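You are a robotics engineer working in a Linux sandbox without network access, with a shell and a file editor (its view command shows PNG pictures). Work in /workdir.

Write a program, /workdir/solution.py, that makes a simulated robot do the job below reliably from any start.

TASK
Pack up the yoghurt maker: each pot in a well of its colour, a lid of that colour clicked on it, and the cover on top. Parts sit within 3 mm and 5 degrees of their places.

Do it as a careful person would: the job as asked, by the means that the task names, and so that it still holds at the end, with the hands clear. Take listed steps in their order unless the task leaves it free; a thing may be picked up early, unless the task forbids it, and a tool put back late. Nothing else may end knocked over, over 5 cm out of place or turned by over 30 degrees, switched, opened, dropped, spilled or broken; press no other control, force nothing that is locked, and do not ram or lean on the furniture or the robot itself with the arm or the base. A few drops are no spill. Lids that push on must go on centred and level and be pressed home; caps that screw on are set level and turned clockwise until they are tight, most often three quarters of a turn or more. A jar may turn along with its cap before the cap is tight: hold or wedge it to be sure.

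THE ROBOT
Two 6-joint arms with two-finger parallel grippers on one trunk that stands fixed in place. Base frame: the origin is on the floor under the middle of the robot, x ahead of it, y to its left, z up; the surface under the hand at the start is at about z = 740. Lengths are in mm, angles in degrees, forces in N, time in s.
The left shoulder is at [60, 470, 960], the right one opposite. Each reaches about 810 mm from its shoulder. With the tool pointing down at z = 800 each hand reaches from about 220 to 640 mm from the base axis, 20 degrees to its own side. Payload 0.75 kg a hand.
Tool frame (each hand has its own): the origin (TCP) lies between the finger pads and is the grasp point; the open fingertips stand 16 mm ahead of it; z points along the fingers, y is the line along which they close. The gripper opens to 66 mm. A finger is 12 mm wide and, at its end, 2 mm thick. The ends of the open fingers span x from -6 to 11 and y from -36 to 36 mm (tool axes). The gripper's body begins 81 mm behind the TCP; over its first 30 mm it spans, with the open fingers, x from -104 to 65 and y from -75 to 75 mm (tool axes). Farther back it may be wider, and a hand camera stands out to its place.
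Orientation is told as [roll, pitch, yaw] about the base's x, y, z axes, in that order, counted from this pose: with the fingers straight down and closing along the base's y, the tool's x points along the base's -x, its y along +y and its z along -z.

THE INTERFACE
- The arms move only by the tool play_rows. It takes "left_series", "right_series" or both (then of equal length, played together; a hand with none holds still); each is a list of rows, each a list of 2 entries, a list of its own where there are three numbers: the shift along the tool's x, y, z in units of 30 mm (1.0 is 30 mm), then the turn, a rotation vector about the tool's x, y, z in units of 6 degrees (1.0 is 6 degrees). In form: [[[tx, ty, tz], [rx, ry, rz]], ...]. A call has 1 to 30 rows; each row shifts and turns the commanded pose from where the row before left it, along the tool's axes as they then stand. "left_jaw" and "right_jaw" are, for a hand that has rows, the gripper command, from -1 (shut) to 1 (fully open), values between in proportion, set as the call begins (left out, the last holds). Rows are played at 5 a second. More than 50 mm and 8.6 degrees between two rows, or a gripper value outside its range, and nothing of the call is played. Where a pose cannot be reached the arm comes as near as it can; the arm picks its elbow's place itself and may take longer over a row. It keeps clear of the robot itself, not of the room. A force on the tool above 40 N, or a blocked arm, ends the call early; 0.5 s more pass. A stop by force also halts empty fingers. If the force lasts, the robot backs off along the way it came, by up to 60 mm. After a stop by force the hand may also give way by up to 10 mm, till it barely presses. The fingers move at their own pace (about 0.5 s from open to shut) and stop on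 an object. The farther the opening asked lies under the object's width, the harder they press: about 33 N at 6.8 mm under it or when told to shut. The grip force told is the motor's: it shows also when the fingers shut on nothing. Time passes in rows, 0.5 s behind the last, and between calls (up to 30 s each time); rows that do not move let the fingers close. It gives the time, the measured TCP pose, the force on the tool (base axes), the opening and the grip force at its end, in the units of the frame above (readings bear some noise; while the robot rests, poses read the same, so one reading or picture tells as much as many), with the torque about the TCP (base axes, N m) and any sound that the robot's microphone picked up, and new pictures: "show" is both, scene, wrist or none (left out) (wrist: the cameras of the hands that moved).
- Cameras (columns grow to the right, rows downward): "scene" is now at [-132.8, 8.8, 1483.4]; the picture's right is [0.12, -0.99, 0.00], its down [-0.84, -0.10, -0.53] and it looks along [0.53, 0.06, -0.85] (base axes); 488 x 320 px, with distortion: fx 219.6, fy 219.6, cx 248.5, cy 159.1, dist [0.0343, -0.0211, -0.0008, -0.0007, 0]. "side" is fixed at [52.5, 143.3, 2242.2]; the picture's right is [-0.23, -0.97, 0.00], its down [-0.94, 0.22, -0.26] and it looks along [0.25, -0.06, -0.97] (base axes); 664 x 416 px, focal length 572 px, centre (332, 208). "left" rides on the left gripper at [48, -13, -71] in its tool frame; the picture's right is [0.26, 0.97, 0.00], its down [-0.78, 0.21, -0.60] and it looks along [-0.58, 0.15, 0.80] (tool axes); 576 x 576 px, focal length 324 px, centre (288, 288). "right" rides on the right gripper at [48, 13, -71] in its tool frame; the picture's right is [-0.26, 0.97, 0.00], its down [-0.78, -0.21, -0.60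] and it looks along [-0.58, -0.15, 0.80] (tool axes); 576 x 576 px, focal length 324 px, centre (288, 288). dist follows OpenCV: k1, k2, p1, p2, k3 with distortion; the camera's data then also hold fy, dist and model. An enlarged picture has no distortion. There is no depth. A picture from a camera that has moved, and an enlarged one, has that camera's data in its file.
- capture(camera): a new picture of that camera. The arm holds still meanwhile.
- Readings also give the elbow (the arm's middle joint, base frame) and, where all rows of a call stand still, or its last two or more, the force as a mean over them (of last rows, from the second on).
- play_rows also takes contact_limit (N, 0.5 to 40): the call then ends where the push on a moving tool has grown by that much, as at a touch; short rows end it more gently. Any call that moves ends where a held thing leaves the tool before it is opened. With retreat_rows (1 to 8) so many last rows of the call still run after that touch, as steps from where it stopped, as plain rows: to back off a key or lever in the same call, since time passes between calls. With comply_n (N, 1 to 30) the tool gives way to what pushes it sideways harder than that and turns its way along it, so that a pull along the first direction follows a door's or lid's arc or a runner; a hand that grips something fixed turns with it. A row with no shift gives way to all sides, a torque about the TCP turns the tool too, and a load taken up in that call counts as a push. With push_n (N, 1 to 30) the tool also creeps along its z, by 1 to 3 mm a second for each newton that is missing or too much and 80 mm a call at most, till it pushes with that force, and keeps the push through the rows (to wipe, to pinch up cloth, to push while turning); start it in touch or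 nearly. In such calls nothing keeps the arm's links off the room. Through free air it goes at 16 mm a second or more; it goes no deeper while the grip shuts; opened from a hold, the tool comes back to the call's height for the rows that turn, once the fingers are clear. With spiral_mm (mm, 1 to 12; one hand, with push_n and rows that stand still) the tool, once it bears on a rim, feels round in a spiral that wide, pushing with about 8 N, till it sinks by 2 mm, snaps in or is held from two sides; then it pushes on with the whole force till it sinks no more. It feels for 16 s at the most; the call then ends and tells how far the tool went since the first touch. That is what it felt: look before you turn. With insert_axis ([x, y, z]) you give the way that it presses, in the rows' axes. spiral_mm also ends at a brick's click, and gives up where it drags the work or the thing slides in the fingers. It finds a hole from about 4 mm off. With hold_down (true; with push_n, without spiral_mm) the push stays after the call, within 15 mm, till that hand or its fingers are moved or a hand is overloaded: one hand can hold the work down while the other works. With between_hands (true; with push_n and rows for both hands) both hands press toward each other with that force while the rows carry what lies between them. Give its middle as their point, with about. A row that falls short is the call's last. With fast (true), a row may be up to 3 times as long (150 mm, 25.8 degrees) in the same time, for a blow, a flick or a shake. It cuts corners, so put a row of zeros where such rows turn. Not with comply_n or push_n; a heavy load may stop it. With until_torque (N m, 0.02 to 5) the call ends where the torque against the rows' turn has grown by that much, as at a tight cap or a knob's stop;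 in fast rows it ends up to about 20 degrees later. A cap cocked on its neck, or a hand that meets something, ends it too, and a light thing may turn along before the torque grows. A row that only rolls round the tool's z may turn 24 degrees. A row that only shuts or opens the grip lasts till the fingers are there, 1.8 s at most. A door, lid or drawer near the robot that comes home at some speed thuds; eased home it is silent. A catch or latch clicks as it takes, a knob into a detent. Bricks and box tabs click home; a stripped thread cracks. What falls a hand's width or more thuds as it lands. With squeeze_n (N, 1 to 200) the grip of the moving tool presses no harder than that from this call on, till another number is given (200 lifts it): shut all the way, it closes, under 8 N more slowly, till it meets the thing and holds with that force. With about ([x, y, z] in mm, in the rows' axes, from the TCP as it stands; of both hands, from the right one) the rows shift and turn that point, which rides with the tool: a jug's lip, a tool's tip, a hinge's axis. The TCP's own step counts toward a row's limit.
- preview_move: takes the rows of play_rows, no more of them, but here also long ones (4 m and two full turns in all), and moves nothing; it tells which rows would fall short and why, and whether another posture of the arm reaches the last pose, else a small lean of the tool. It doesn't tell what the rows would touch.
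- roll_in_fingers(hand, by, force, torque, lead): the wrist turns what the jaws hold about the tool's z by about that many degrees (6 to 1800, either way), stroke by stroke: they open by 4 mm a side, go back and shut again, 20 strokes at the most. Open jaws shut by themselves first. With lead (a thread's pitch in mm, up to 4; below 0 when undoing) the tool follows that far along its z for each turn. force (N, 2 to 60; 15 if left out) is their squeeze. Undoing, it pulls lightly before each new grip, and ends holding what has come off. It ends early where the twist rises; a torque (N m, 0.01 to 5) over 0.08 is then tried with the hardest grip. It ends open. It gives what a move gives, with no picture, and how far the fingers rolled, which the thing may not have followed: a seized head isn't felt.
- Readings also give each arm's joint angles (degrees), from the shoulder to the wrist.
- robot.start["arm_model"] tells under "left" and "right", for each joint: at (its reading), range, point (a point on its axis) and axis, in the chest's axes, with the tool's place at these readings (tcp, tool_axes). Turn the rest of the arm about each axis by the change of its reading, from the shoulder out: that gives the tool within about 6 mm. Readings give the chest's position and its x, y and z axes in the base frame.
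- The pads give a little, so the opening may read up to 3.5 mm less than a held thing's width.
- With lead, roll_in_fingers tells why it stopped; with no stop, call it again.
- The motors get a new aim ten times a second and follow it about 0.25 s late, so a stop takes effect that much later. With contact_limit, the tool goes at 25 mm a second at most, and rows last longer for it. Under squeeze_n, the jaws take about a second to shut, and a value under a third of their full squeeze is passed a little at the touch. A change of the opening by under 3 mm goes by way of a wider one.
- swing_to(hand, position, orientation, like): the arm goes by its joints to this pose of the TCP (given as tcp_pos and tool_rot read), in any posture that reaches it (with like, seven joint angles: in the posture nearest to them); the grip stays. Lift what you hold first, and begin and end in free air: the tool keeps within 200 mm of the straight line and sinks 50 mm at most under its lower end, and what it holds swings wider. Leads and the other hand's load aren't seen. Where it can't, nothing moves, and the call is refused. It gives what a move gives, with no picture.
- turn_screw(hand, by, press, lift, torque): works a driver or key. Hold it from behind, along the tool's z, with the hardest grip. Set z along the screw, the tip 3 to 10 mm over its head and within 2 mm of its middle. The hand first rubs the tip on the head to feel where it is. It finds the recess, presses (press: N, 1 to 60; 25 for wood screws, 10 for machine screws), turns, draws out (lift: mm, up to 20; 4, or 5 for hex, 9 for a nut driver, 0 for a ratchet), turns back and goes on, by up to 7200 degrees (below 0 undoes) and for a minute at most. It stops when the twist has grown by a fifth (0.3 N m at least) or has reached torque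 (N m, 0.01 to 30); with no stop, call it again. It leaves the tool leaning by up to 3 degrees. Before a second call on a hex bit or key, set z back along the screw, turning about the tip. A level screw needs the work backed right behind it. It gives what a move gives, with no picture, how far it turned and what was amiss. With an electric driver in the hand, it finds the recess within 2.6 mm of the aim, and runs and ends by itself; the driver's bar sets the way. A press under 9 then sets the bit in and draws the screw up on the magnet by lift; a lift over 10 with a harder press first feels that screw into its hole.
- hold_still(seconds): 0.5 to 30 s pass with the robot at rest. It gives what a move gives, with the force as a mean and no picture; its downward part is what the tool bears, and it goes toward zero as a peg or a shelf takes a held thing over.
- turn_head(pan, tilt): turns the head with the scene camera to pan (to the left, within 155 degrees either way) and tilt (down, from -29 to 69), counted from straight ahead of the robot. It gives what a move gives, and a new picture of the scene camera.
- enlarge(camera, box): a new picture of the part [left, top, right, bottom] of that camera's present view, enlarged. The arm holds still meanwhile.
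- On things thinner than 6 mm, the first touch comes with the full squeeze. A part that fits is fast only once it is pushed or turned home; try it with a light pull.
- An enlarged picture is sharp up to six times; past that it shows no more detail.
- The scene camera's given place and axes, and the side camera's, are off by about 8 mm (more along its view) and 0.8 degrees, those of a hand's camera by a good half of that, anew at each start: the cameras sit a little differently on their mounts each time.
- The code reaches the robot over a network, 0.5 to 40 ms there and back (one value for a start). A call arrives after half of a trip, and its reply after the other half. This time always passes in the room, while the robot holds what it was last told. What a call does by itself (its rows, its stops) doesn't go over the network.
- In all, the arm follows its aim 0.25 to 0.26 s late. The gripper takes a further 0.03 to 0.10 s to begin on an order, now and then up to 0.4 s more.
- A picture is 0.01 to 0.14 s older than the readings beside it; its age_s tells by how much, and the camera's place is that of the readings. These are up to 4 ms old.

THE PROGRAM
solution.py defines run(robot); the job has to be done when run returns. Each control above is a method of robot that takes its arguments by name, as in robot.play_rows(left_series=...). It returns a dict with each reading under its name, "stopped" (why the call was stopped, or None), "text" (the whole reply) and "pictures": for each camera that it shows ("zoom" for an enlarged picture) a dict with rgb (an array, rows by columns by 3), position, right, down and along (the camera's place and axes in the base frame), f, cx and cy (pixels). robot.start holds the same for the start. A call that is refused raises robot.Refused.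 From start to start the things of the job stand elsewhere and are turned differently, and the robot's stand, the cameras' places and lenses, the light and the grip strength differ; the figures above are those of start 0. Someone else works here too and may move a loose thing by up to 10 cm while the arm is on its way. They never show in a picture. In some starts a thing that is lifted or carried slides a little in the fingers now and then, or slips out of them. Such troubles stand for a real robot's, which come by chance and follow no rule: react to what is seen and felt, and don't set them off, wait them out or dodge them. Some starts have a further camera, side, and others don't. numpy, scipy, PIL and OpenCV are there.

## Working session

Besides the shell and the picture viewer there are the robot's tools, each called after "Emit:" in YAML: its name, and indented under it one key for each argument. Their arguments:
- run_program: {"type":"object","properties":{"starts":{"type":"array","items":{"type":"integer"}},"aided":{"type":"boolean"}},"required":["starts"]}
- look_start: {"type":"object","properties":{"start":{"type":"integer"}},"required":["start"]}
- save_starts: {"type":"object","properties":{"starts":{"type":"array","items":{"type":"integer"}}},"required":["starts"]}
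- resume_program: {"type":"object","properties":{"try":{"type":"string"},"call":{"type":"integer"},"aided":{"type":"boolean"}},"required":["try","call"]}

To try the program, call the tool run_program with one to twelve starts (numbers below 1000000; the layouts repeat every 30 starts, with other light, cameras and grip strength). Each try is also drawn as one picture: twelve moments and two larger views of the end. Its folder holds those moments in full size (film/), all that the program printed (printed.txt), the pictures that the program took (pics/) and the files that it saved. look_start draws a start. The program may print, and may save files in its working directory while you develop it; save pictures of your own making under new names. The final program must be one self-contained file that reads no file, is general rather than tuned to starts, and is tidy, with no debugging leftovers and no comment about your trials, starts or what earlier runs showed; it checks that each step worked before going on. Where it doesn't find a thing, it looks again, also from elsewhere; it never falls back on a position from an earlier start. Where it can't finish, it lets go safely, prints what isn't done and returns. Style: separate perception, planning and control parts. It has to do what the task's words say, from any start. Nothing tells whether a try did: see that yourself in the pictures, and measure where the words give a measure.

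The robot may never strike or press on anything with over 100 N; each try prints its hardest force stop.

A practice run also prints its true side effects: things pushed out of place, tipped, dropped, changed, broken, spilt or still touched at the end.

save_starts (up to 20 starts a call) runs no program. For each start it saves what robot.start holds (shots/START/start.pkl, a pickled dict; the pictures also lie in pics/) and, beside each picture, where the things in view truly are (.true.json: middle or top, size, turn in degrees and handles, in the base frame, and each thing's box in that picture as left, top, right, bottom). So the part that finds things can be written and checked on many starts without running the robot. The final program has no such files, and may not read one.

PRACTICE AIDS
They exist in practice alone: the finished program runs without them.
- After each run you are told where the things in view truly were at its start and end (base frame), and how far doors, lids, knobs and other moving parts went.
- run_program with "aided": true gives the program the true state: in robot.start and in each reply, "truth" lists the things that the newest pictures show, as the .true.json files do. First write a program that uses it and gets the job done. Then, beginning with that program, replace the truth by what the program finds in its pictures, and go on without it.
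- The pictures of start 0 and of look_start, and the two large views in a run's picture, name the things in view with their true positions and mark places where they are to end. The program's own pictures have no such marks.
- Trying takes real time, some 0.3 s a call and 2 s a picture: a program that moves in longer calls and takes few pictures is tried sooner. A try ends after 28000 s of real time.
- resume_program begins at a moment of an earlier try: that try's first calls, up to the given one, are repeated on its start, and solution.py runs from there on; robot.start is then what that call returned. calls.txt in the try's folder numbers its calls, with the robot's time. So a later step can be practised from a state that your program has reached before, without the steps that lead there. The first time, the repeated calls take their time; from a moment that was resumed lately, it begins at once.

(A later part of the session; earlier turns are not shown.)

```bash
cd /workdir && cat src/e_control* && cat sc3.py && cat build.py
```

```text
# ======================================================================================
# Control
# ======================================================================================

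STIFFNESS = np.array([43.0, 265, 227, 78, 37, 10.4])  # N m per radian
LEAST_STEP = 0.02  # degrees
BLOCKING_FORCE, MOST_MISS = 12.0, 16.0  # more than the joints' friction can account for
# What a fine move may miss by, as a twist in the base's axes.
LEEWAY, COVER_LEEWAY = np.array([1.2, 1.2, 2.5, 0.4, 0.4, 1.5]), np.array([0.4, 0.4, 0.2, 0.4, 0.4, 1])
ROW_SHIFT, ROW_TURN, MOST_ROWS = 30.0, 6.0, 30
FAST, CARRYING, SLOW, CREEPING = 36.0, 26.0, 12.0, 3.0  # mm per row


class Setback(Exception):
    """A step did not work; the job takes stock and tries again."""


def lead(kinematics, joints, way):
    """How far each joint's command must lead it against sag and friction, rising (way 1) or falling (-1)."""
    span = norm(kinematics.forward(joints)[:2, 3] - kinematics.shoulder[:2])
    sag = np.array([0, 0.16 - span / 390, -0.55, 0, 0, 0])
    return sag + way * np.array([0.28, 0.1 + span / 1000, 0.38, 0.05, 0.03, 0.22])


def paced(kinematics, path, speed):
    """Samples a joint path row by row, easing in and out."""
    poses = kinematics.forward(path)
    angles = Rotation.from_matrix(np.swapaxes(poses[:-1, :3, :3], 1, 2) @ poses[1:, :3, :3]).magnitude()
    effort = np.max([norm(np.diff(poses[:, :3, 3], axis=0)) / speed, np.degrees(angles) / 6.5,
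                     abs(np.diff(path, axis=0)).max(1) / 9], axis=0)
    done = np.r_[0, np.cumsum(effort + 1e-6)]
    count = int(np.ceil(done[-1] + 1.6)) if done[-1] > 0.5 else 1
    pace = np.minimum(1, 0.4 * (1 + np.minimum(np.arange(count), np.arange(count)[::-1])))
    return resampled(path, done, np.cumsum(pace) / pace.sum() * done[-1])


class Arm:
    """One arm: its calibration, its latest readings, and moves that make up for its soft joints."""

    def __init__(self, robot, side):
        self.robot, self.side = robot, side
        self.kinematics = Kinematics(robot.start, side)
        self.heard_snap = False
        self._read(robot.start)
        self.way = np.zeros(6)
        self.command = self.holding_command
        self.offsets = np.zeros(6)
        picture = robot.start["pictures"][side]
        self.first_view = View(picture, told_pose(picture))
        self.mount = self.told_mount = inverse(self.tool) @ self.first_view.pose
        self.load, self.grip, self.load_seen = None, None, False

    def _read(self, reply):
        turn = Rotation.from_euler("xyz", reply[self.side + "_tool_rot"], degrees=True).as_matrix()
        self.reading = self.kinematics.inverse(frame(turn @ FINGERS_DOWN, reply[self.side + "_tcp_pos"]))
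        self.reply, self.gap = reply, reply[self.side + "_finger_gap"]
        self.heard_snap |= "snap" in reply["text"]

    @property
    def joints(self):
        return self.reading + self.offsets

    @property
    def holding_command(self):
        """The command that would have brought the joints to rest where they are."""
        return self.reading + lead(self.kinematics, self.reading, self.way)

    @property
    def tool(self):
        return self.kinematics.forward(self.joints)

    @property
    def solids(self):
        """What the hand itself puts in its camera's way."""
        return [(self.tool, box) for box in finger_boxes(self.gap)]

    @property
    def point(self):
        """The point of the tool frame that counts in fine moves: the load's foot, or the fingertips."""
        return inverse(self.grip)[:3, 3] if self.load else GRIP_POINT

    @property
    def leeway(self):
        return COVER_LEEWAY if self.load and self.load.kind == "cover" else LEEWAY

    def holds(self, thing):
        """Whether the fingers have closed across a thing's full width, or round a pot's neck."""
        return -(9 if thing.kind == "pot" else 3.8) < self.gap - WIDTH[thing.kind] < 2.5

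    def miss(self, tool):
        return apply(self.tool, self.point) - apply(tool, self.point)

    def view(self):
        self.play([self.command], show="wrist")
        return View(self.reply["pictures"][self.side], self.tool @ self.mount)

    def enlarged_view(self, box):
        picture = self.robot.enlarge(camera=self.side, box=[int(edge) for edge in box])["pictures"]["zoom"]
        return View(picture, self.tool @ self.mount)

    def play(self, commands, **options):
        """Sends joint commands as rows of tool motion."""
        for first in range(0, len(commands), MOST_ROWS):
            batch = commands[first:first + MOST_ROWS]
            poses = self.kinematics.forward([self.command, *batch])
            steps = [pose_to_twist(step) for step in inverse(poses[:-1]) @ poses[1:]]
            rows = [[(step[3:] / ROW_SHIFT).tolist(), (step[:3] / ROW_TURN).tolist()] for step in steps]
            try:
                self._read(self.robot.play_rows(**{self.side + "_series": rows}, **options))
            except self.robot.Refused as refusal:
                raise Setback(f"the {self.side} arm refused a move: {refusal}") from refusal
            self.command = np.array(batch[-1])
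            if self.reply["stopped"]:
                self.command, self.way = self.reading.copy(), np.zeros(6)
                raise Setback(f"the {self.side} arm was stopped: {self.reply['stopped']}")
            if "out of reach" in self.reply["text"]:
                self.command = self.holding_command
                raise Setback(f"the {self.side} arm fell short of a pose")

    def follow(self, legs, speed):
        """Leads the joints along the legs of a path; gives which of them were moved."""
        at, command, commands = self.reading, self.command, []
        legs = [leg for leg in legs if np.ptp(leg, axis=0).max() > 0.1] or legs[-1:]
        goals = np.vstack([paced(self.kinematics, leg, speed) for leg in legs]) - self.offsets
        for goal in np.clip(goals, *self.kinematics.limits.T):
            moves = abs(goal - at) > LEAST_STEP
            self.way = np.where(moves, np.sign(goal - at), self.way)
            at = np.where(moves, goal, at)
            command = np.where(moves, goal + lead(self.kinematics, goal, self.way), command)
            commands.append(command)
        moved = command != self.command
        lead_in = np.linspace(self.command, commands[0], 2 + int(abs(commands[0] - self.command).max() / 3))[1:-1]
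        self.play([*lead_in, *commands, command])
        return moved

    def learn(self, gain):
        """In free air, where the joints came to rest tells what the robot's command truly is."""
        self.command = self.command + gain * (self.holding_command - self.command)

    def travel(self, legs):
        self.learn(self.follow(legs, CARRYING if self.load else FAST))

    def slopes(self, joints):
        """The twist of the hand's point, in the base's axes, for a degree of each joint."""
        tool, nearby = self.kinematics.forward(joints), self.kinematics.forward(joints + 0.01 * np.eye(6))
        return 100 * np.c_[Rotation.from_matrix(nearby[:, :3, :3] @ tool[:3, :3].T).as_rotvec(degrees=True),
                           apply(nearby, self.point) - apply(tool, self.point)]

    def bend_for(self, force):
        """How far the commands must lead the joints for the hand's point to press down with this force."""
        return np.degrees(np.degrees(-force * self.slopes(self.joints)[:, 5] / 1000) / STIFFNESS)

    def easiest(self, tool):
        """Joints near enough to a pose that leave the sticky ones alone, or at least do not turn them back."""
        goal = self.kinematics.inverse(tool)
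        slopes = self.slopes(goal) / self.leeway
        for sticky, onward in (([0, 1, 2], 1e-3), ([0, 1, 2], np.inf), ([1, 2], np.inf), ([1], np.inf)):
            bounds = np.full((2, 6), np.inf) * [[-1], [1]]
            bounds[:, sticky] = [sign * np.where(self.way[sticky] == sign, onward, 1e-3) for sign in (-1, 1)]
            best = lsq_linear(slopes.T, (goal - self.joints) @ slopes, bounds, method="bvls")
            if norm(best.fun) < 1:
                return self.joints + best.x
        return goal

    def glide(self, tool, speed=SLOW, free=True):
        """Goes to a pose close by; gives how far the hand stayed from it."""
        goal = self.easiest(tool)
        if abs(goal - self.joints).max() > 75:
            raise Setback(f"the {self.side} wrist would have to swing round")
        moved = self.follow([np.linspace(self.joints, goal, 8)], speed)
        if free and self.reply[self.side + "_wrist_force"][2] > BLOCKING_FORCE:
            raise Setback(f"the {self.side} hand has come down on something")
        if free and norm(self.miss(tool)) < MOST_MISS:
            self.learn(0.6 * moved)
        return self.miss(tool)

    def settle(self, tool, slack=2.0):
        """Corrects till the hand is within so many leeways of a pose."""
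        for attempt in range(8):
            turn = Rotation.from_matrix(self.tool[:3, :3] @ tool[:3, :3].T).as_rotvec(degrees=True)
            if norm(np.r_[turn, self.miss(tool)] / self.leeway) < slack * (1 + attempt / 6):
                return
            if norm(self.glide(tool)) > MOST_MISS:
                break
        if norm(self.miss(tool) * [1, 1, 0.6]) > 4:
            raise Setback(f"the {self.side} hand is held up")

    def press(self, force):
        """Bears down with a force, and lets off again."""
        rest, bend = self.command, self.bend_for(force)
        steps = 2 + int(force / 4)
        self.play([rest + bend * min(step / steps, 1) for step in range(1, steps + 3)])
        self.play([rest + bend / 2, rest])

    def unflip(self):
        """Brings a wrist that has flipped over back to its usual posture, well above the table."""
        if self.reply[self.side + "_joint angles"][5] < 0:
            goal = parked(self.kinematics)
            joints = self.kinematics.inverse(goal)
            self._read(self.robot.swing_to(
                hand=self.side, position=goal[:3, 3].tolist(), like=np.insert(joints, 2, 0).tolist(),
                orientation=Rotation.from_matrix(goal[:3, :3] @ FINGERS_DOWN).as_euler("xyz", degrees=True).tolist()))
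            self.command, self.way = joints, np.zeros(6)

    def set_jaw(self, gap):
        self.play([self.command] * 4, **{self.side + "_jaw": float(np.clip(2 * gap / OPEN_GAP - 1, -1, 1))})


def run(robot):
    j=make_job(robot); w=j.world; H=j.handler; arm=j.arms[0]
    def state(goal): return pose_to_twist(inverse(goal) @ arm.tool @ inverse(arm.grip)).round(1), np.round(arm.reply['left_wrist_force'])
    try:
        for off in ((4,0),(-4,0),(0,4),(0,-4),(4,-4),(-4,4),(7,0),(0,0)):
            goal=H.approach(arm, lambda: w.seat("cover"), (60, 35, 20)); P=goal@frame(position=[*off,0])
            arm.settle(shifted(P@arm.grip,13*UP)); arm.glide(shifted(P@arm.grip,-UP),CREEPING,free=False); arm.press(6)
            LOG('TRIAL',off,state(goal))
            for s in ((-5,-5),(5,5),(-5,-5),(0,0)):
                arm.glide(goal@frame(position=[*s,-3])@arm.grip,CREEPING,free=False); LOG('    ',s,state(goal))
            arm.press(6); LOG('  END',state(goal))
    except Exception: LOG(_tb.format_exc()); print('CRASH')
"""build.py [exp file] [try call]: dev build; build.py final: the program alone"""
import sys,glob,re,pickle,base64
src=''.join(open(f).read() for f in sorted(glob.glob('src/[a-h]_*.py')))
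def records(run):
    with open(f'runs/{run}/rec.pkl','rb') as h:
        while True:
            try: yield pickle.load(h)
            except EOFError: return
if __name__=='__main__':
    a=sys.argv[1:]; res=''
    if a==['final']:
        out=''.join(l for l in src.splitlines(True) if 'LOG' not in l)+open('src/i_run.txt').read()
        compile(out,'solution.py','exec'); assert not re.search(r'_time|_tb|CALLS',out); open('solution.py','w').write(out); print(len(out.splitlines()),'lines'); sys.exit()
    if len(a)>1:
        n=int(a[2]); st=pickle.load(open(f"shots/{int(a[1].split('start')[1].split('_')[0])%30}/start.pkl",'rb'))
        for p in st['pictures'].values(): p['rgb']=None
        state=[e for e in records(a[1]) if e['n']==n+1][0]['state']; res=base64.b64encode(pickle.dumps((n,st,state))).decode()
    open('solution.py','w').write(src+open('src/z_dev.py').read()+f'RESUME={res!r}\n'+open(a[0]).read())
    compile(open('solution.py').read(),'solution.py','exec')
```

```bash
cd /workdir && cat src/h_job* src/i_run.txt src/f_watch* && cat tools/t9.py
```

```text
# ======================================================================================
# The job
# ======================================================================================

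MOST_STEPS, MOST_SETBACKS_IN_A_ROW = 70, 8


class Job:
    """Pots first, then lids, then the cover; after a setback it takes stock and goes on."""

    def __init__(self, robot):
        self.arms = [Arm(robot, side) for side in ("left", "right")]
        self.world = World()
        self.planner = Planner(self.world, self.arms)
        self.watcher = Watcher(robot, self.world, self.planner, self.arms)
        self.handler = Handler(self.world, self.planner, self.watcher)
        self.upset = False
        self.not_found = 0
        self.plans_dropped = 0  # in a row

    def tidy(self):
        """Leaves both hands empty and free to move."""
        for arm in self.arms:
            if self.upset:
                self.handler.take_stock(arm)
            if arm.load:
                self.handler.set_aside(arm)
        self.upset = False

    def step(self):
        """Does the next thing toward the goal."""
        world, watcher = self.world, self.watcher
        self.tidy()
        if watcher.scene_mount is None:
            watcher.begin()
            LOG(len(world.things), "things")
        if world.lacking > self.not_found:
            watcher.search()
        self.not_found = world.lacking
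        if world.stage() == "cover":
            watcher.inspect(*(thing for thing in world.things if thing.clicked))
        move = self.planner.next_move()
        if move.cost >= IMPOSSIBLE:
            self.not_found = 0
            for thing in world.things:
                if thing.kind == world.stage() and not thing.packed:
                    thing.lose()
            raise Setback(f"no {world.stage()} is in sight and in reach")
        LOG("MOVE", move.arm.side, str(move.thing), move.well, move.spot is not None and (move.spot[:3, 3], tilt_of(move.spot)), move.cost, np.degrees(np.arctan2(-move.grip[2, 0], -move.grip[2, 2])))
        self.carry_out(move)

    def carry_out(self, move):
        planned = move.thing.pose @ move.grip
        if not self.handler.take(move.arm, move.thing, move.grip, insist=self.plans_dropped > 1):
            self.plans_dropped += 1
            if self.plans_dropped > 1:
                self.planner.mishaps[move.arm].append(planned)
            return
        self.plans_dropped = 0
        if move.spot is None:
            self.handler.pack(move.arm, move.well)
        else:
            self.handler.put_down(move.arm, move.spot)

    def attempt(self, action):
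        """Tells whether an action went through."""
        try:
            action()
            return True
        except Exception as setback:
            print(f"Setback: {setback}.")
            LOG("SETBACK", setback if isinstance(setback, Setback) else _tb.format_exc())
            self.upset = True
            for arm in self.arms:
                self.planner.mishaps[arm].append(arm.tool)
            return False

    def progress(self):
        return sum(thing.packed for thing in self.world.things)

    def work(self):
        setbacks = best = 0
        for _ in range(MOST_STEPS):
            setbacks += not self.attempt(self.step)
            if self.progress() > best:
                setbacks, best = 0, self.progress()
            if setbacks >= MOST_SETBACKS_IN_A_ROW or not self.undone():
                break
        for action in (self.tidy, self.watcher.park):
            any(self.attempt(action) for _ in range(3))
        LOG("END", self.undone())

    def undone(self):
        """What is still to do, in words."""
        if self.world.base is None:
            return ["everything, as the base was not found"]
        return [kind if well is None else f"{COLOURS[WELL_COLOURS[well]]} {kind}"
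                for kind in SEAT_Z for well in self.world.open_wells(kind)]


def run(robot):
    job = Job(robot)
    job.work()
    undone = job.undone()
    print(f"Not done: {', '.join(undone)}." if undone else "The yoghurt maker is packed.")
# ======================================================================================
# Control: the looks that keep the map and the calibration right
# ======================================================================================

HAND_DOUBT, SCENE_DOUBT = 0.004, 0.005  # mm per mm of distance
HEAD_POSES = ((0, 50), (8, 55), (-8, 45))
# Views of the hand's camera: its distance, the hand's pitch and the hand's turn.
CALIBRATION_VIEWS = ((330, 0, 0), (260, -10, 65), (380, 25, 10), (250, -25, 0), (260, -10, -65), (230, 5, 0))
CLOSE_VIEWS = ((250, -20, 0), (250, -10, 60), (250, -10, -60))


class Watcher:
    """Takes the cameras to where they are needed and feeds their pictures to the map."""

    def __init__(self, robot, world, planner, arms):
        self.robot, self.world, self.planner, self.arms = robot, world, planner, arms
        self.scene_mount = None

    def park(self, but=None):
        for arm in self.arms:
            if arm is not but and norm(arm.tool[:3, 3] - parked(arm.kinematics)[:3, 3]) > 60:
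                arm.travel(flight(arm, parked(arm.kinematics)))

    def nearest_first(self, point):
        return sorted(self.arms, key=lambda arm: norm(arm.kinematics.shoulder - point))

    def scene_pictures(self, pan, tilt):
        """Enlarged pictures that together cover the work area."""
        self.park()
        whole = self.robot.turn_head(pan=pan, tilt=tilt)["pictures"]["scene"]
        lens = Lens(whole, told_pose(whole))
        pixels = np.clip(lens.pixels(grid(*WORK_AREA.T, [TABLE_Z, TABLE_Z + 90])), 0, lens.size)
        tile = np.round(lens.size / 2.9)
        low = np.minimum(pixels.min(0), lens.size - tile)
        high = np.maximum(pixels.max(0) - tile, low)
        counts = np.ceil((high - low) / (tile - 8)).astype(int) + 1
        boxes = (np.r_[corner, corner + tile].astype(int) for corner in grid(*map(np.linspace, low, high, counts)))
        return [self.robot.enlarge(camera="scene", box=box.tolist())["pictures"]["zoom"] for box in boxes]

    def begin(self):
        """Finds the base, calibrates the arms and cameras on it, and maps the table."""
        world = self.world
        for head in HEAD_POSES:
            pictures = self.scene_pictures(*head)
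            told = told_pose(pictures[0])
            sighting = find_base(overhead(pictures, told))
            if sighting.support > 0.4:
                break
        else:
            raise Setback("the base is nowhere to be seen")
        world.base = Thing("base", None, shifted(sighting.pose, (TABLE_Z - sighting.pose[2, 3]) * UP), 1.5)
        self.calibrate()
        self.scene_mount = calibrate_scene(told, Fix(Lens(pictures[0], told), sighting), world.base.pose)
        view = overhead(pictures, told @ self.scene_mount)
        world.boards = find_boards(view)
        Mapper(world, view, SCENE_DOUBT).update()
        world.mark_out_table()

    def calibrate(self):
        """Shows the base to both hands' cameras from several sides, and solves for what their readings lack."""
        base, first_guess = self.world.base, self.world.base.pose
        fingers, shots = {}, {}
        for arm in self.nearest_first(base.middle):
            self.park(but=arm)
            views, shots[arm] = [arm.first_view], []
            for distance, pitch, turn in CALIBRATION_VIEWS:
                tool = self.planner.viewpoint(arm, top_of("base", base.pose), distance, pitch, turn)
                if tool is None:
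                    continue
                arm.travel(flight(arm, tool))
                views.append(arm.view())
                sighting = find_fingers(views, arm.tool)
                if sighting.merit > 0.75:
                    fingers[arm] = Fix(views[-1], sighting)
                view, sighting = self.sight_base(arm, views[-1])
                if sighting.support > 0.6 and sighting.shown > 0.3:
                    shots[arm].append((arm.reading, Fix(view, sighting)))
                    base.pose, solved = calibrate_arms(fingers, shots, first_guess)
                    for each, (offsets, mount) in solved.items():
                        each.offsets, each.mount = offsets, mount
            LOG(arm.side, "cal", len(shots[arm]), *(a.offsets for a in self.arms), base.pose[:3, 3])
            if len(shots[arm]) < 3 or arm not in fingers:
                raise Setback(f"the {arm.side} camera does not see the base and its fingers well")

    def sight_base(self, arm, view):
        """Fits the empty base freely, in an enlarged picture if it shows small."""
        hidden, spread = hider(arm.solids), [4, 4, 4, 20, 20, 20]
        guess = align(view, "base", None, self.world.base.pose, 50, hidden)
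        sighting = fit(view, "base", None, guess, spread, 10, hidden)
        pixels = view.pixels(apply(sighting.pose, edge_points("base")))
        side = np.ptp(pixels, axis=0).max()
        if side < 300 and sighting.support > 0.4:
            corner = np.clip(pixels.mean(0) - side / 2, 0, view.size - side)
            view = arm.enlarged_view(np.r_[corner, corner + side])
            sighting = fit(view, "base", None, sighting.pose, spread, 3, hidden)
        return view, sighting

    def look(self, arm, *wanted):
        """Updates the map, and the grip on what the hand holds, from the hand's camera; gives the things seen."""
        view, load = arm.view(), arm.load
        if load:
            sighting = sight_load(view, load, arm.tool, arm.grip)
            arm.load_seen = arm.holds(load) and sighting.merit > 0.28
            LOG("  in hand", pose_to_twist(arm.grip @ inverse(arm.tool) @ sighting.pose), sighting[2:], arm.gap)
            if arm.load_seen:
                arm.grip = inverse(sighting.pose) @ arm.tool
            load.pose = arm.tool @ inverse(arm.grip)
        _all = self.world.others(); _was = [t.pose for t in _all]; _t0 = _time.process_time()  # LOG
        seen = Mapper(self.world, view, HAND_DOUBT, arm.solids).update(*wanted)
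        LOG("  look %.1fs" % (_time.process_time() - _t0), len(seen), *["LOST " + str(t) for t in _all if t.lost], *["UNSEEN " + str(t) for t in wanted if t not in seen], *[f"{t} {(top_of(t.kind, t.pose) - top_of(t.kind, b)).round(1)}" + " tilt %.0f" % tilt_of(t.pose) * (tilt_of(t.pose) > 3) for t, b in zip(_all, _was) if t in seen and (t in wanted or norm(t.pose[:3, 3] - b[:3, 3]) > 10)])
        return seen

    def look_at(self, point, distance, pitch, turn, *wanted):
        """Looks at a point with the nearest hand that can."""
        for arm in self.nearest_first(point):
            tool = self.planner.viewpoint(arm, point, distance, pitch, turn)
            if tool is not None:
                self.park(but=arm)
                arm.travel(flight(arm, tool))
                return self.look(arm, *wanted)
        return []

    def survey(self):
        """Updates the map from the scene camera; gives the places where a missing thing's colour shows."""
        world, pictures = self.world, self.scene_pictures(*HEAD_POSES[0])
        view = overhead(pictures, told_pose(pictures[0]) @ self.scene_mount)
        if world.base.lost:
            sighting = find_base(view)
            if sighting.support > 0.3:
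                world.place(world.base, sighting.pose, 8)
        mapper = Mapper(world, view, SCENE_DOUBT)
        mapper.update()
        LOG("  survey", [str(t) for t in world.things if t.lost], world.lacking)
        patches = [patch for colour in {colour for kind, colour in STOCK if world.missing(kind, colour)}
                   for patch in mapper.patches(colour)]
        return [view.at_height(pixel, TABLE_Z + 30) for pixel, _ in sorted(patches, key=lambda patch: -patch[1])[:3]]

    def search(self):
        """Seeks what is missing: where it was, where the scene camera hints, and then place by place."""
        world = self.world
        for place in [thing.middle for thing in world.others() if thing.lost]:
            self.search_at(place, CLOSE_VIEWS[:2])
        if world.lacking:
            for place in self.survey():
                self.search_at(place, CLOSE_VIEWS)
        self.search_at(world.base.middle, CLOSE_VIEWS)
        for place in world.base.middle + grid([-110, 150], np.arange(-3, 4) * 200, [0]):
            if beyond(world.table, place) < 50:
                self.search_at(place, CLOSE_VIEWS[:1])

    def search_at(self, place, views):
        for view in views:
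            if self.world.lacking:
                self.look_at(place, *view)

    def inspect(self, *things):
        """Looks at things in the base, from several sides if need be; tells whether it saw them all."""
        unseen = set(things)
        for view in CLOSE_VIEWS:
            if not all(thing.lost for thing in unseen):
                unseen -= set(self.look_at(np.mean([thing.middle for thing in unseen], axis=0), *view, *unseen))
        return not unseen

exec(open('tools/v.py').read().split("if __name__")[0])
import os,re
for g in sys.argv[1:]:
    run=last_run(g); L=[l for l in open(f'runs/{run}/log.txt') if re.match(r' *\d+   cover ',l)]
    last=int(L[-1].split()[0]); R={e['n']:e for e in records(run) if last-13<e['n']<=last+4}; print(run)
    for n,e in R.items():
        j=restored(run,e); arm=[a for a in j.arms if a.load][0]; arm._read(e); P=arm.tool@inverse(arm.grip); g=nearest_turn('cover',j.world.seat('cover'),P); D=inverse(g)@P; c=COVER_SIZE*[.5,.5,0]
        print(n,len(e['kw']['left_series']),'pic'*bool(e['pictures']),pose_to_twist(D).round(1),'corner',(apply(D,c)-c).round(1),np.round(e['left_wrist_force']),e['left_finger_gap'])
    print(*[l for l in open(f'runs/{run}/log.txt') if 'in hand' in l and last<int(l.split()[0])<last+5],sep='')
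```

```bash
cd /workdir && cat src/b_shapes*; ./S 035 | cut -c1-170 | head -60
```

```text
# ======================================================================================
# Shapes. Each part's frame stands in the middle of its underside, z up.
# ======================================================================================

COLOURS = ("red", "yellow", "blue")
RED, YELLOW, BLUE, WHITE, DARK = range(5)
TABLE_Z = 740.0
STAND_FRONT, STAND_TOP = 198.0, 850.0  # the robot's own stand, with a margin

POT_RADIUS, POT_HEIGHT, POT_SHOULDER = 27.0, 69.0, 60.0
NECK_RADIUS, MOUTH_RADIUS, NECK_CHAMFER = 24.2, 20.5, 1.2
LID_RADIUS, LID_HEIGHT, LID_ROUNDING = 28.5, 14.5, 0.8
LID_SEAT_Z = 60.5
BASE_SIZE = np.array([244.0, 186.0, 54.0])
DECK_Z, RING_Z, WELL_FLOOR_Z, SLEEVE_Z = 45.7, 47.3, 21.5, 20.0
RING_RADIUS, WELL_RADIUS = 33.0, 28.45
WELLS = np.array([[70.0, 39, 0], [0, 39, 0], [-70, 39, 0], [70, -39, 0], [0, -39, 0], [-70, -39, 0]])
WELL_COLOURS = (YELLOW, RED, BLUE, BLUE, YELLOW, RED)
COVER_SIZE = np.array([234.0, 176.0, 64.2])
HANDLE_SIZE, HANDLE_ROUNDING = np.array([49.7, 13.8, 19.8]), 2.9
GRAZING = 0.15  # a face that is turned less than this toward the eye shows no colour of its own
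BOARD_SIZE = np.array([290.0, 290.0, 8.0])
OPEN_GAP, FINGERTIP_Z = 66.0, 16.08
GRIP_POINT = np.array([2.5, 0, 8])  # the middle of the pads, in the tool frame


class Cylinder(namedtuple("Cylinder", "radius bottom top")):
    def distance(self, points):
        return distance_outside(np.stack([norm(points[..., :2]) - self.radius,
                                          np.maximum(self.bottom - points[..., 2], points[..., 2] - self.top)], -1))

    def hides(self, points, eye, margin):
        ray = points - eye
        rise = np.where(abs(ray[:, 2]) < 1e-6, 1e-6, ray[:, 2])
        enter, leave = np.sort([(self.bottom - margin - eye[2]) / rise, (self.top + margin - eye[2]) / rise], axis=0)
        enter, leave = np.maximum(enter, 0), np.minimum(leave, 1)
        nearest = np.clip(-(ray[:, :2] @ eye[:2]) / ((ray[:, :2] ** 2).sum(1) + 1e-9), enter, leave)
        return (enter < leave) & (norm(eye[:2] + ray[:, :2] * nearest[:, None]) < self.radius + margin)

    def edge_points(self):
        return np.vstack([spokes(16) * self.radius + z * UP for z in (self.bottom, self.top)])


class Box(namedtuple("Box", "low high")):
    @classmethod
    def standing(cls, size, z=0.0):
        return cls(size * [-0.5, -0.5, 0] + z * UP, size * [0.5, 0.5, 1] + z * UP)

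    def distance(self, points):
        return distance_outside(np.maximum(self.low - points, points - self.high))

    def hides(self, points, eye, margin):
        ray = points - eye
        ray = np.where(abs(ray) < 1e-6, 1e-6, ray)
        enter, leave = np.sort([(self.low - margin - eye) / ray, (self.high + margin - eye) / ray], axis=0)
        return np.maximum(enter.max(1), 0) < np.minimum(leave.min(1), 1)

    def edge_points(self):
        points = grid(*np.linspace(self.low, self.high, 9).T)
        return points[((points == self.low) | (points == self.high)).sum(1) > 1]


def distance_outside(excess):
    return norm(np.maximum(excess, 0)) + np.minimum(excess.max(-1), 0)


def finger_section(gap, back):
    """Lowest and highest corner of a finger's cross-section, this far back from its tip."""
    taper = min(back, 60)
    return (np.array([-1.3 - 0.343 * taper, gap / 2, FINGERTIP_Z - back]),
            np.array([7.9 + 0.171 * taper, gap / 2 + 2.8 + 0.522 * taper, FINGERTIP_Z - back]))


def hand_points(gap):
    """Points on the fingers, the gripper's body and its camera, in the tool frame."""
    sections = (finger_section(gap, back) for back in (0, 6, 12, 19, 27, 38, 55, 75))
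    finger = np.vstack([grid(np.linspace(low[0], high[0], 3), [low[1], high[1]], [low[2]]) for low, high in sections])
    body = [grid([-30, 0, 30], np.linspace(-75, 75, 7), [-81]), grid([-104, -80, -55], [-40, -20, 0, 20, 40], [-81]),
            grid([-104, 65], [-32, 0, 32], [-81, -115]), grid([40, 62], [-25, 0, 25], [-66]),
            grid([-45, 45], [-40, 0, 40], [-150, -200])]
    return np.vstack([finger, finger * [1, -1, 1], *body])


def finger_boxes(gap):
    boxes = []
    for front, back in ((0, 12), (12, 27), (27, 50), (50, 95)):
        low, high = finger_section(gap, back)
        high[2] = FINGERTIP_Z - front
        boxes += [Box(low, high), Box(np.array([low[0], -high[1], low[2]]), np.array([high[0], -low[1], high[2]]))]
    return boxes


# Points on edges between one of a part's colours and something else: where each lies, the way the
# edge runs, the way that leads out of the colour, the colour, and how far the edge is trusted.
Marks = namedtuple("Marks", "point along out colour trust")


def join(many):
    return Marks(*(np.concatenate(field) for field in zip(*many)))


def choose(marks, which):
    return Marks(*(field[which] for field in marks))


def reverse(marks):
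    return marks._replace(out=-marks.out)


def line_marks(points, along, out, colour):
    ones = np.ones((len(points), 1))
    return Marks(points, ones * along, ones * out, np.full(len(points), colour), ones[:, 0])


def circle_marks(radius, z, colour, count=72):
    radial = spokes(count)
    return line_marks(radial * radius + z * UP, np.cross(UP, radial), radial, colour)


def outline_marks(profile, eye, colour):
    """Outline of a convex turned solid; the profile lists (radius, z) from the bottom up."""
    profile = np.array(profile, float)
    step = np.diff(profile, axis=0)
    normals = np.vstack([[0, -1], unit(step[:, ::-1] * [1, -1]), [0, 1]])
    found = []
    for k, (radius, z) in enumerate(profile):
        ring = circle_marks(radius, z, colour)
        below, above = (ring.out * n[0] + n[1] * UP for n in normals[k:k + 2])
        sight = eye - ring.point
        on_outline = ((below * sight).sum(1) > 0) != ((above * sight).sum(1) > 0)
        found.append(choose(ring._replace(out=below + above), on_outline))
        if k < len(step) and step[k, 0] == 0 and norm(eye[:2]) > radius:
            heights = np.arange(z + 1, z + step[k, 1], 2.5)[:, None]
            for side in (-1, 1):
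                out = rot(2, heading_of(eye) + side * np.degrees(np.arccos(radius / norm(eye[:2]))))[:, 0]
                found.append(line_marks(out * radius + heights * UP, UP, out, colour))
    return join(found)


def radius_at(z, eye, points):
    """How far from the axis the lines of sight through these points cross the height z."""
    drop = points[:, 2:] - eye[2]
    return norm((eye + (points - eye) * (z - eye[2]) / np.where(abs(drop) < 1e-6, 1e-6, drop))[:, :2])


def hole_marks(radius, bottom, top, eye, colour):
    """Outline of what shows through a round hole."""
    rims = [(circle_marks(radius, z, colour), other) for z, other in ((top, bottom), (bottom, top))]
    return join([choose(rim, radius_at(other, eye, rim.point) < radius - 0.3) for rim, other in rims])


def pot_marks(eye, colour):
    """The glossy wall mirrors its surroundings near its outline, so the neck's edges count for more.

    Seen from low down, the shoulder only mirrors the neck, and the whole mouth is in shade.
    """
    elevation = unit(eye - POT_HEIGHT * UP)[2]
    body = outline_marks([(POT_RADIUS - 1.5, 0), (POT_RADIUS, 1.5), (POT_RADIUS, POT_SHOULDER)], eye, colour)
    body = choose(body, ~Cylinder(NECK_RADIUS, POT_SHOULDER + 1, POT_HEIGHT - 1).hides(body.point, eye, 1))
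    body = body._replace(trust=np.where(body.point[:, 2] < POT_SHOULDER, 0.03 if elevation > 0.3 else 0.3, 1.0))
    if elevation < 0.12:
        rim = circle_marks(POT_RADIUS, POT_SHOULDER, colour)
        facing = ((rim.out * (eye - rim.point)).sum(1) > 5) & (eye[2] > POT_SHOULDER)
        return join([body, choose(rim._replace(out=0 * rim.out + UP), facing)])
    neck = outline_marks([(NECK_RADIUS, POT_SHOULDER), (NECK_RADIUS, POT_HEIGHT - NECK_CHAMFER),
                          (NECK_RADIUS - NECK_CHAMFER, POT_HEIGHT)], eye, colour)
    neck = choose(neck, radius_at(POT_SHOULDER, eye, neck.point) < POT_RADIUS - 1)
    if elevation > 0.3:
        mouth = hole_marks(MOUTH_RADIUS, POT_SHOULDER, POT_HEIGHT, eye, WHITE)
    else:
        neck, mouth = neck._replace(trust=0.2 * neck.trust), circle_marks(MOUTH_RADIUS, POT_HEIGHT, WHITE)
    return join([body, reverse(neck), reverse(mouth)])


def lid_marks(eye, colour):
    arc = np.radians([0, 30, 60, 90])
    corner = np.c_[LID_RADIUS - LID_ROUNDING * (1 - np.cos(arc)), LID_HEIGHT - LID_ROUNDING * (1 - np.sin(arc))]
    return outline_marks([(LID_RADIUS, 0), *corner], eye, colour)


def base_marks(eye, _):
    found = []
    for well, colour in zip(WELLS, WELL_COLOURS):
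        ring = join([outline_marks([(RING_RADIUS, DECK_Z), (RING_RADIUS, RING_Z)], eye - well, colour),
                     reverse(hole_marks(WELL_RADIUS, SLEEVE_Z, RING_Z, eye - well, colour))])
        found.append(ring._replace(point=ring.point + well))
    return join(found)


def cover_marks(eye, colour):
    """Outline of the cover's handle, a box with rounded edges, less the faces that only mirror their surroundings."""
    middle = (COVER_SIZE[2] + HANDLE_SIZE[2] / 2) * UP
    half, axes, found = HANDLE_SIZE / 2 - HANDLE_ROUNDING, np.eye(3), []
    for k in range(3):
        run = np.linspace(-half[k], half[k], int(half[k]) + 6)[:, None] * axes[k]
        for a, b in ((s * axes[k - 1], t * axes[k - 2]) for s in (-1, 1) for t in (-1, 1)):
            core = middle + (a + b) * half
            hidden, shown = sorted((a, b), key=lambda face: unit(eye - middle) @ face)
            least, most = (unit(eye - middle - face * HANDLE_SIZE / 2) @ face for face in (hidden, shown))
            if least < GRAZING < most:
                out = unit(np.cross(axes[k], eye - core))
                out = out * np.sign(out @ hidden)
                marks = line_marks(core + run + out * HANDLE_ROUNDING, axes[k], out, colour)
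                trust = np.clip(min(most - GRAZING, GRAZING - least) / 0.2, 0.1, 1)
                found.append(marks._replace(trust=marks.trust * trust))
    return join(found)


def finger_marks(_, colour):
    """The outline of the open fingers as the hand's camera sees it, in the tool frame."""
    half, back, found = OPEN_GAP / 2, np.linspace(2, 32, 30)[:, None], []
    for mirror in ([1, 1, 1], [1, -1, 1]):
        for start, along, run, out in (([7.91, half + 2.8], [0.171, 0.522, -1], back, [0, 1, 1]),
                                       ([-1.26, half - 0.22], [-0.343, 0.09, -1], back, [-1, -1, 0]),
                                       ([0.5, half], [1, 0, 0], back[::2] / 6, [0, -1, 1])):
            points = np.r_[start, FINGERTIP_Z] + run * along
            found.append(line_marks(points * mirror, np.multiply(along, mirror), np.multiply(out, mirror), colour))
    return join(found)


Shape = namedtuple("Shape", "marks height solids")
SHAPES = {
    "pot": Shape(pot_marks, POT_HEIGHT,
                 [Cylinder(POT_RADIUS, 0, POT_SHOULDER), Cylinder(NECK_RADIUS, POT_SHOULDER, POT_HEIGHT)]),
    "lid": Shape(lid_marks, LID_HEIGHT, [Cylinder(LID_RADIUS, 0, LID_HEIGHT)]),
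    "base": Shape(base_marks, RING_Z, [Box.standing(BASE_SIZE)]),
    "cover": Shape(cover_marks, COVER_SIZE[2] + HANDLE_SIZE[2],
                   [Box.standing(COVER_SIZE), Box.standing(HANDLE_SIZE, COVER_SIZE[2])]),
    "fingers": Shape(finger_marks, 0, []),
}


== 035_start154
220 MOVE right blue lid 2 False 6.15 35.00
235 enter [2.5 1.72 8.25]
247 enter [ 1.89 -0.65 7.54]
349 MOVE left blue lid 3 False 3.76 -10.00
367 enter [ 1.23 -1.35 7.54]
380 MOVE left cover None False 2.67 20.00
404 cover [ 0.15 0.04 0.45 0.15 1.97 -1.77]
410 END []
== 035_start155
209 MOVE left yellow lid 0 False 3.43 20.00
216 gap 55.60 [-0.68 0.03 -0.69] [308.02 247.9 746.91] 16.38
232 MOVE left red lid 1 False 2.20 7.00
246 enter [ 1.42 -0.97 7.31]
375 MOVE left cover None False 1.23 7.00
386 lids [[1.2, -4.8, 0.0], [-0.0, -4.1, 0.1]]
407 END []
== 035_start156
213 MOVE left yellow pot 4 False 2.18 20.00
224 look 14.1s 1 LOST red pot base [ 0.6 -0. -0.3]
226 look 0.4s 1 LOST red pot base [ 0. -0.1 0.1]
234 look 21.3s 2 LOST red pot yellow pot [-0.6 -0.5 -1.5]
430 MOVE left cover None False 0.74 -0.00
440 in hand [ 0.09 1.7 -0.13 -3.11 0.34 1.61] (0.80 0.85) 13.90
458 END []
== 035_start157
269 MOVE left red lid 1 False 2.39 7.00
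284 enter [ 0.15 -1.42 8.33]
293 MOVE right blue lid 3 False 2.83 15.00
311 enter [0.41 0.6 7.76]
444 END []
== 035_start158
 39 MOVE left yellow pot 0 False 0.76 7.00
 47 gap 53.40 [ 0.26 -1.94 0.65] [378.12 83.76 747.19] 15.75
106 MOVE left blue pot 2 False 1.06 7.00
118 in hand [-0.1 -1.25 0.01 0.51 0.17 -6.23] (0.82 0.97) 52.10
197 MOVE left yellow pot 4 False 0.93 7.00
207 in hand [ -0.24 -0.42 0.02 3.7 -0.06 -12.9 ] (0.94 0.98) 52.80
212 floor [ 4.6 -2.9 2.87]
283 MOVE left red lid 1 False 2.85 7.00
291 SETBACK the left hand has come down on something
294 MOVE left red lid 1 False 3.37 20.00
315 MOVE right blue lid None ([420. -20. 748.] 0.00) 7.45 15.00
321 look 0.5s 1 blue lid [-63.1 23.7 -2.9] tilt 6
448 END []
== 035_start159
165 MOVE right yellow pot 0 False 5.53 35.00
186 settled 8 [-0.25 -0.72 -1.41]
232 MOVE left blue lid 2 False 3.53 -10.00
244 in hand [ 2.3 -4.77 0.21 1.04 0.38 -1.62] (0.81 0.81) 55.80
369 MOVE left cover None False 0.86 -0.00
391 cover [-0.26 -0.18 0.33 1.6 0.6 -0.57]
397 END []
== 035_start160
353 END []
== 035_start161
 57 MOVE left red pot 1 False 0.40 -0.00
 78 settled 7 [ 0.12 -0.76 0.29]
385 END []
== 035_start162
```

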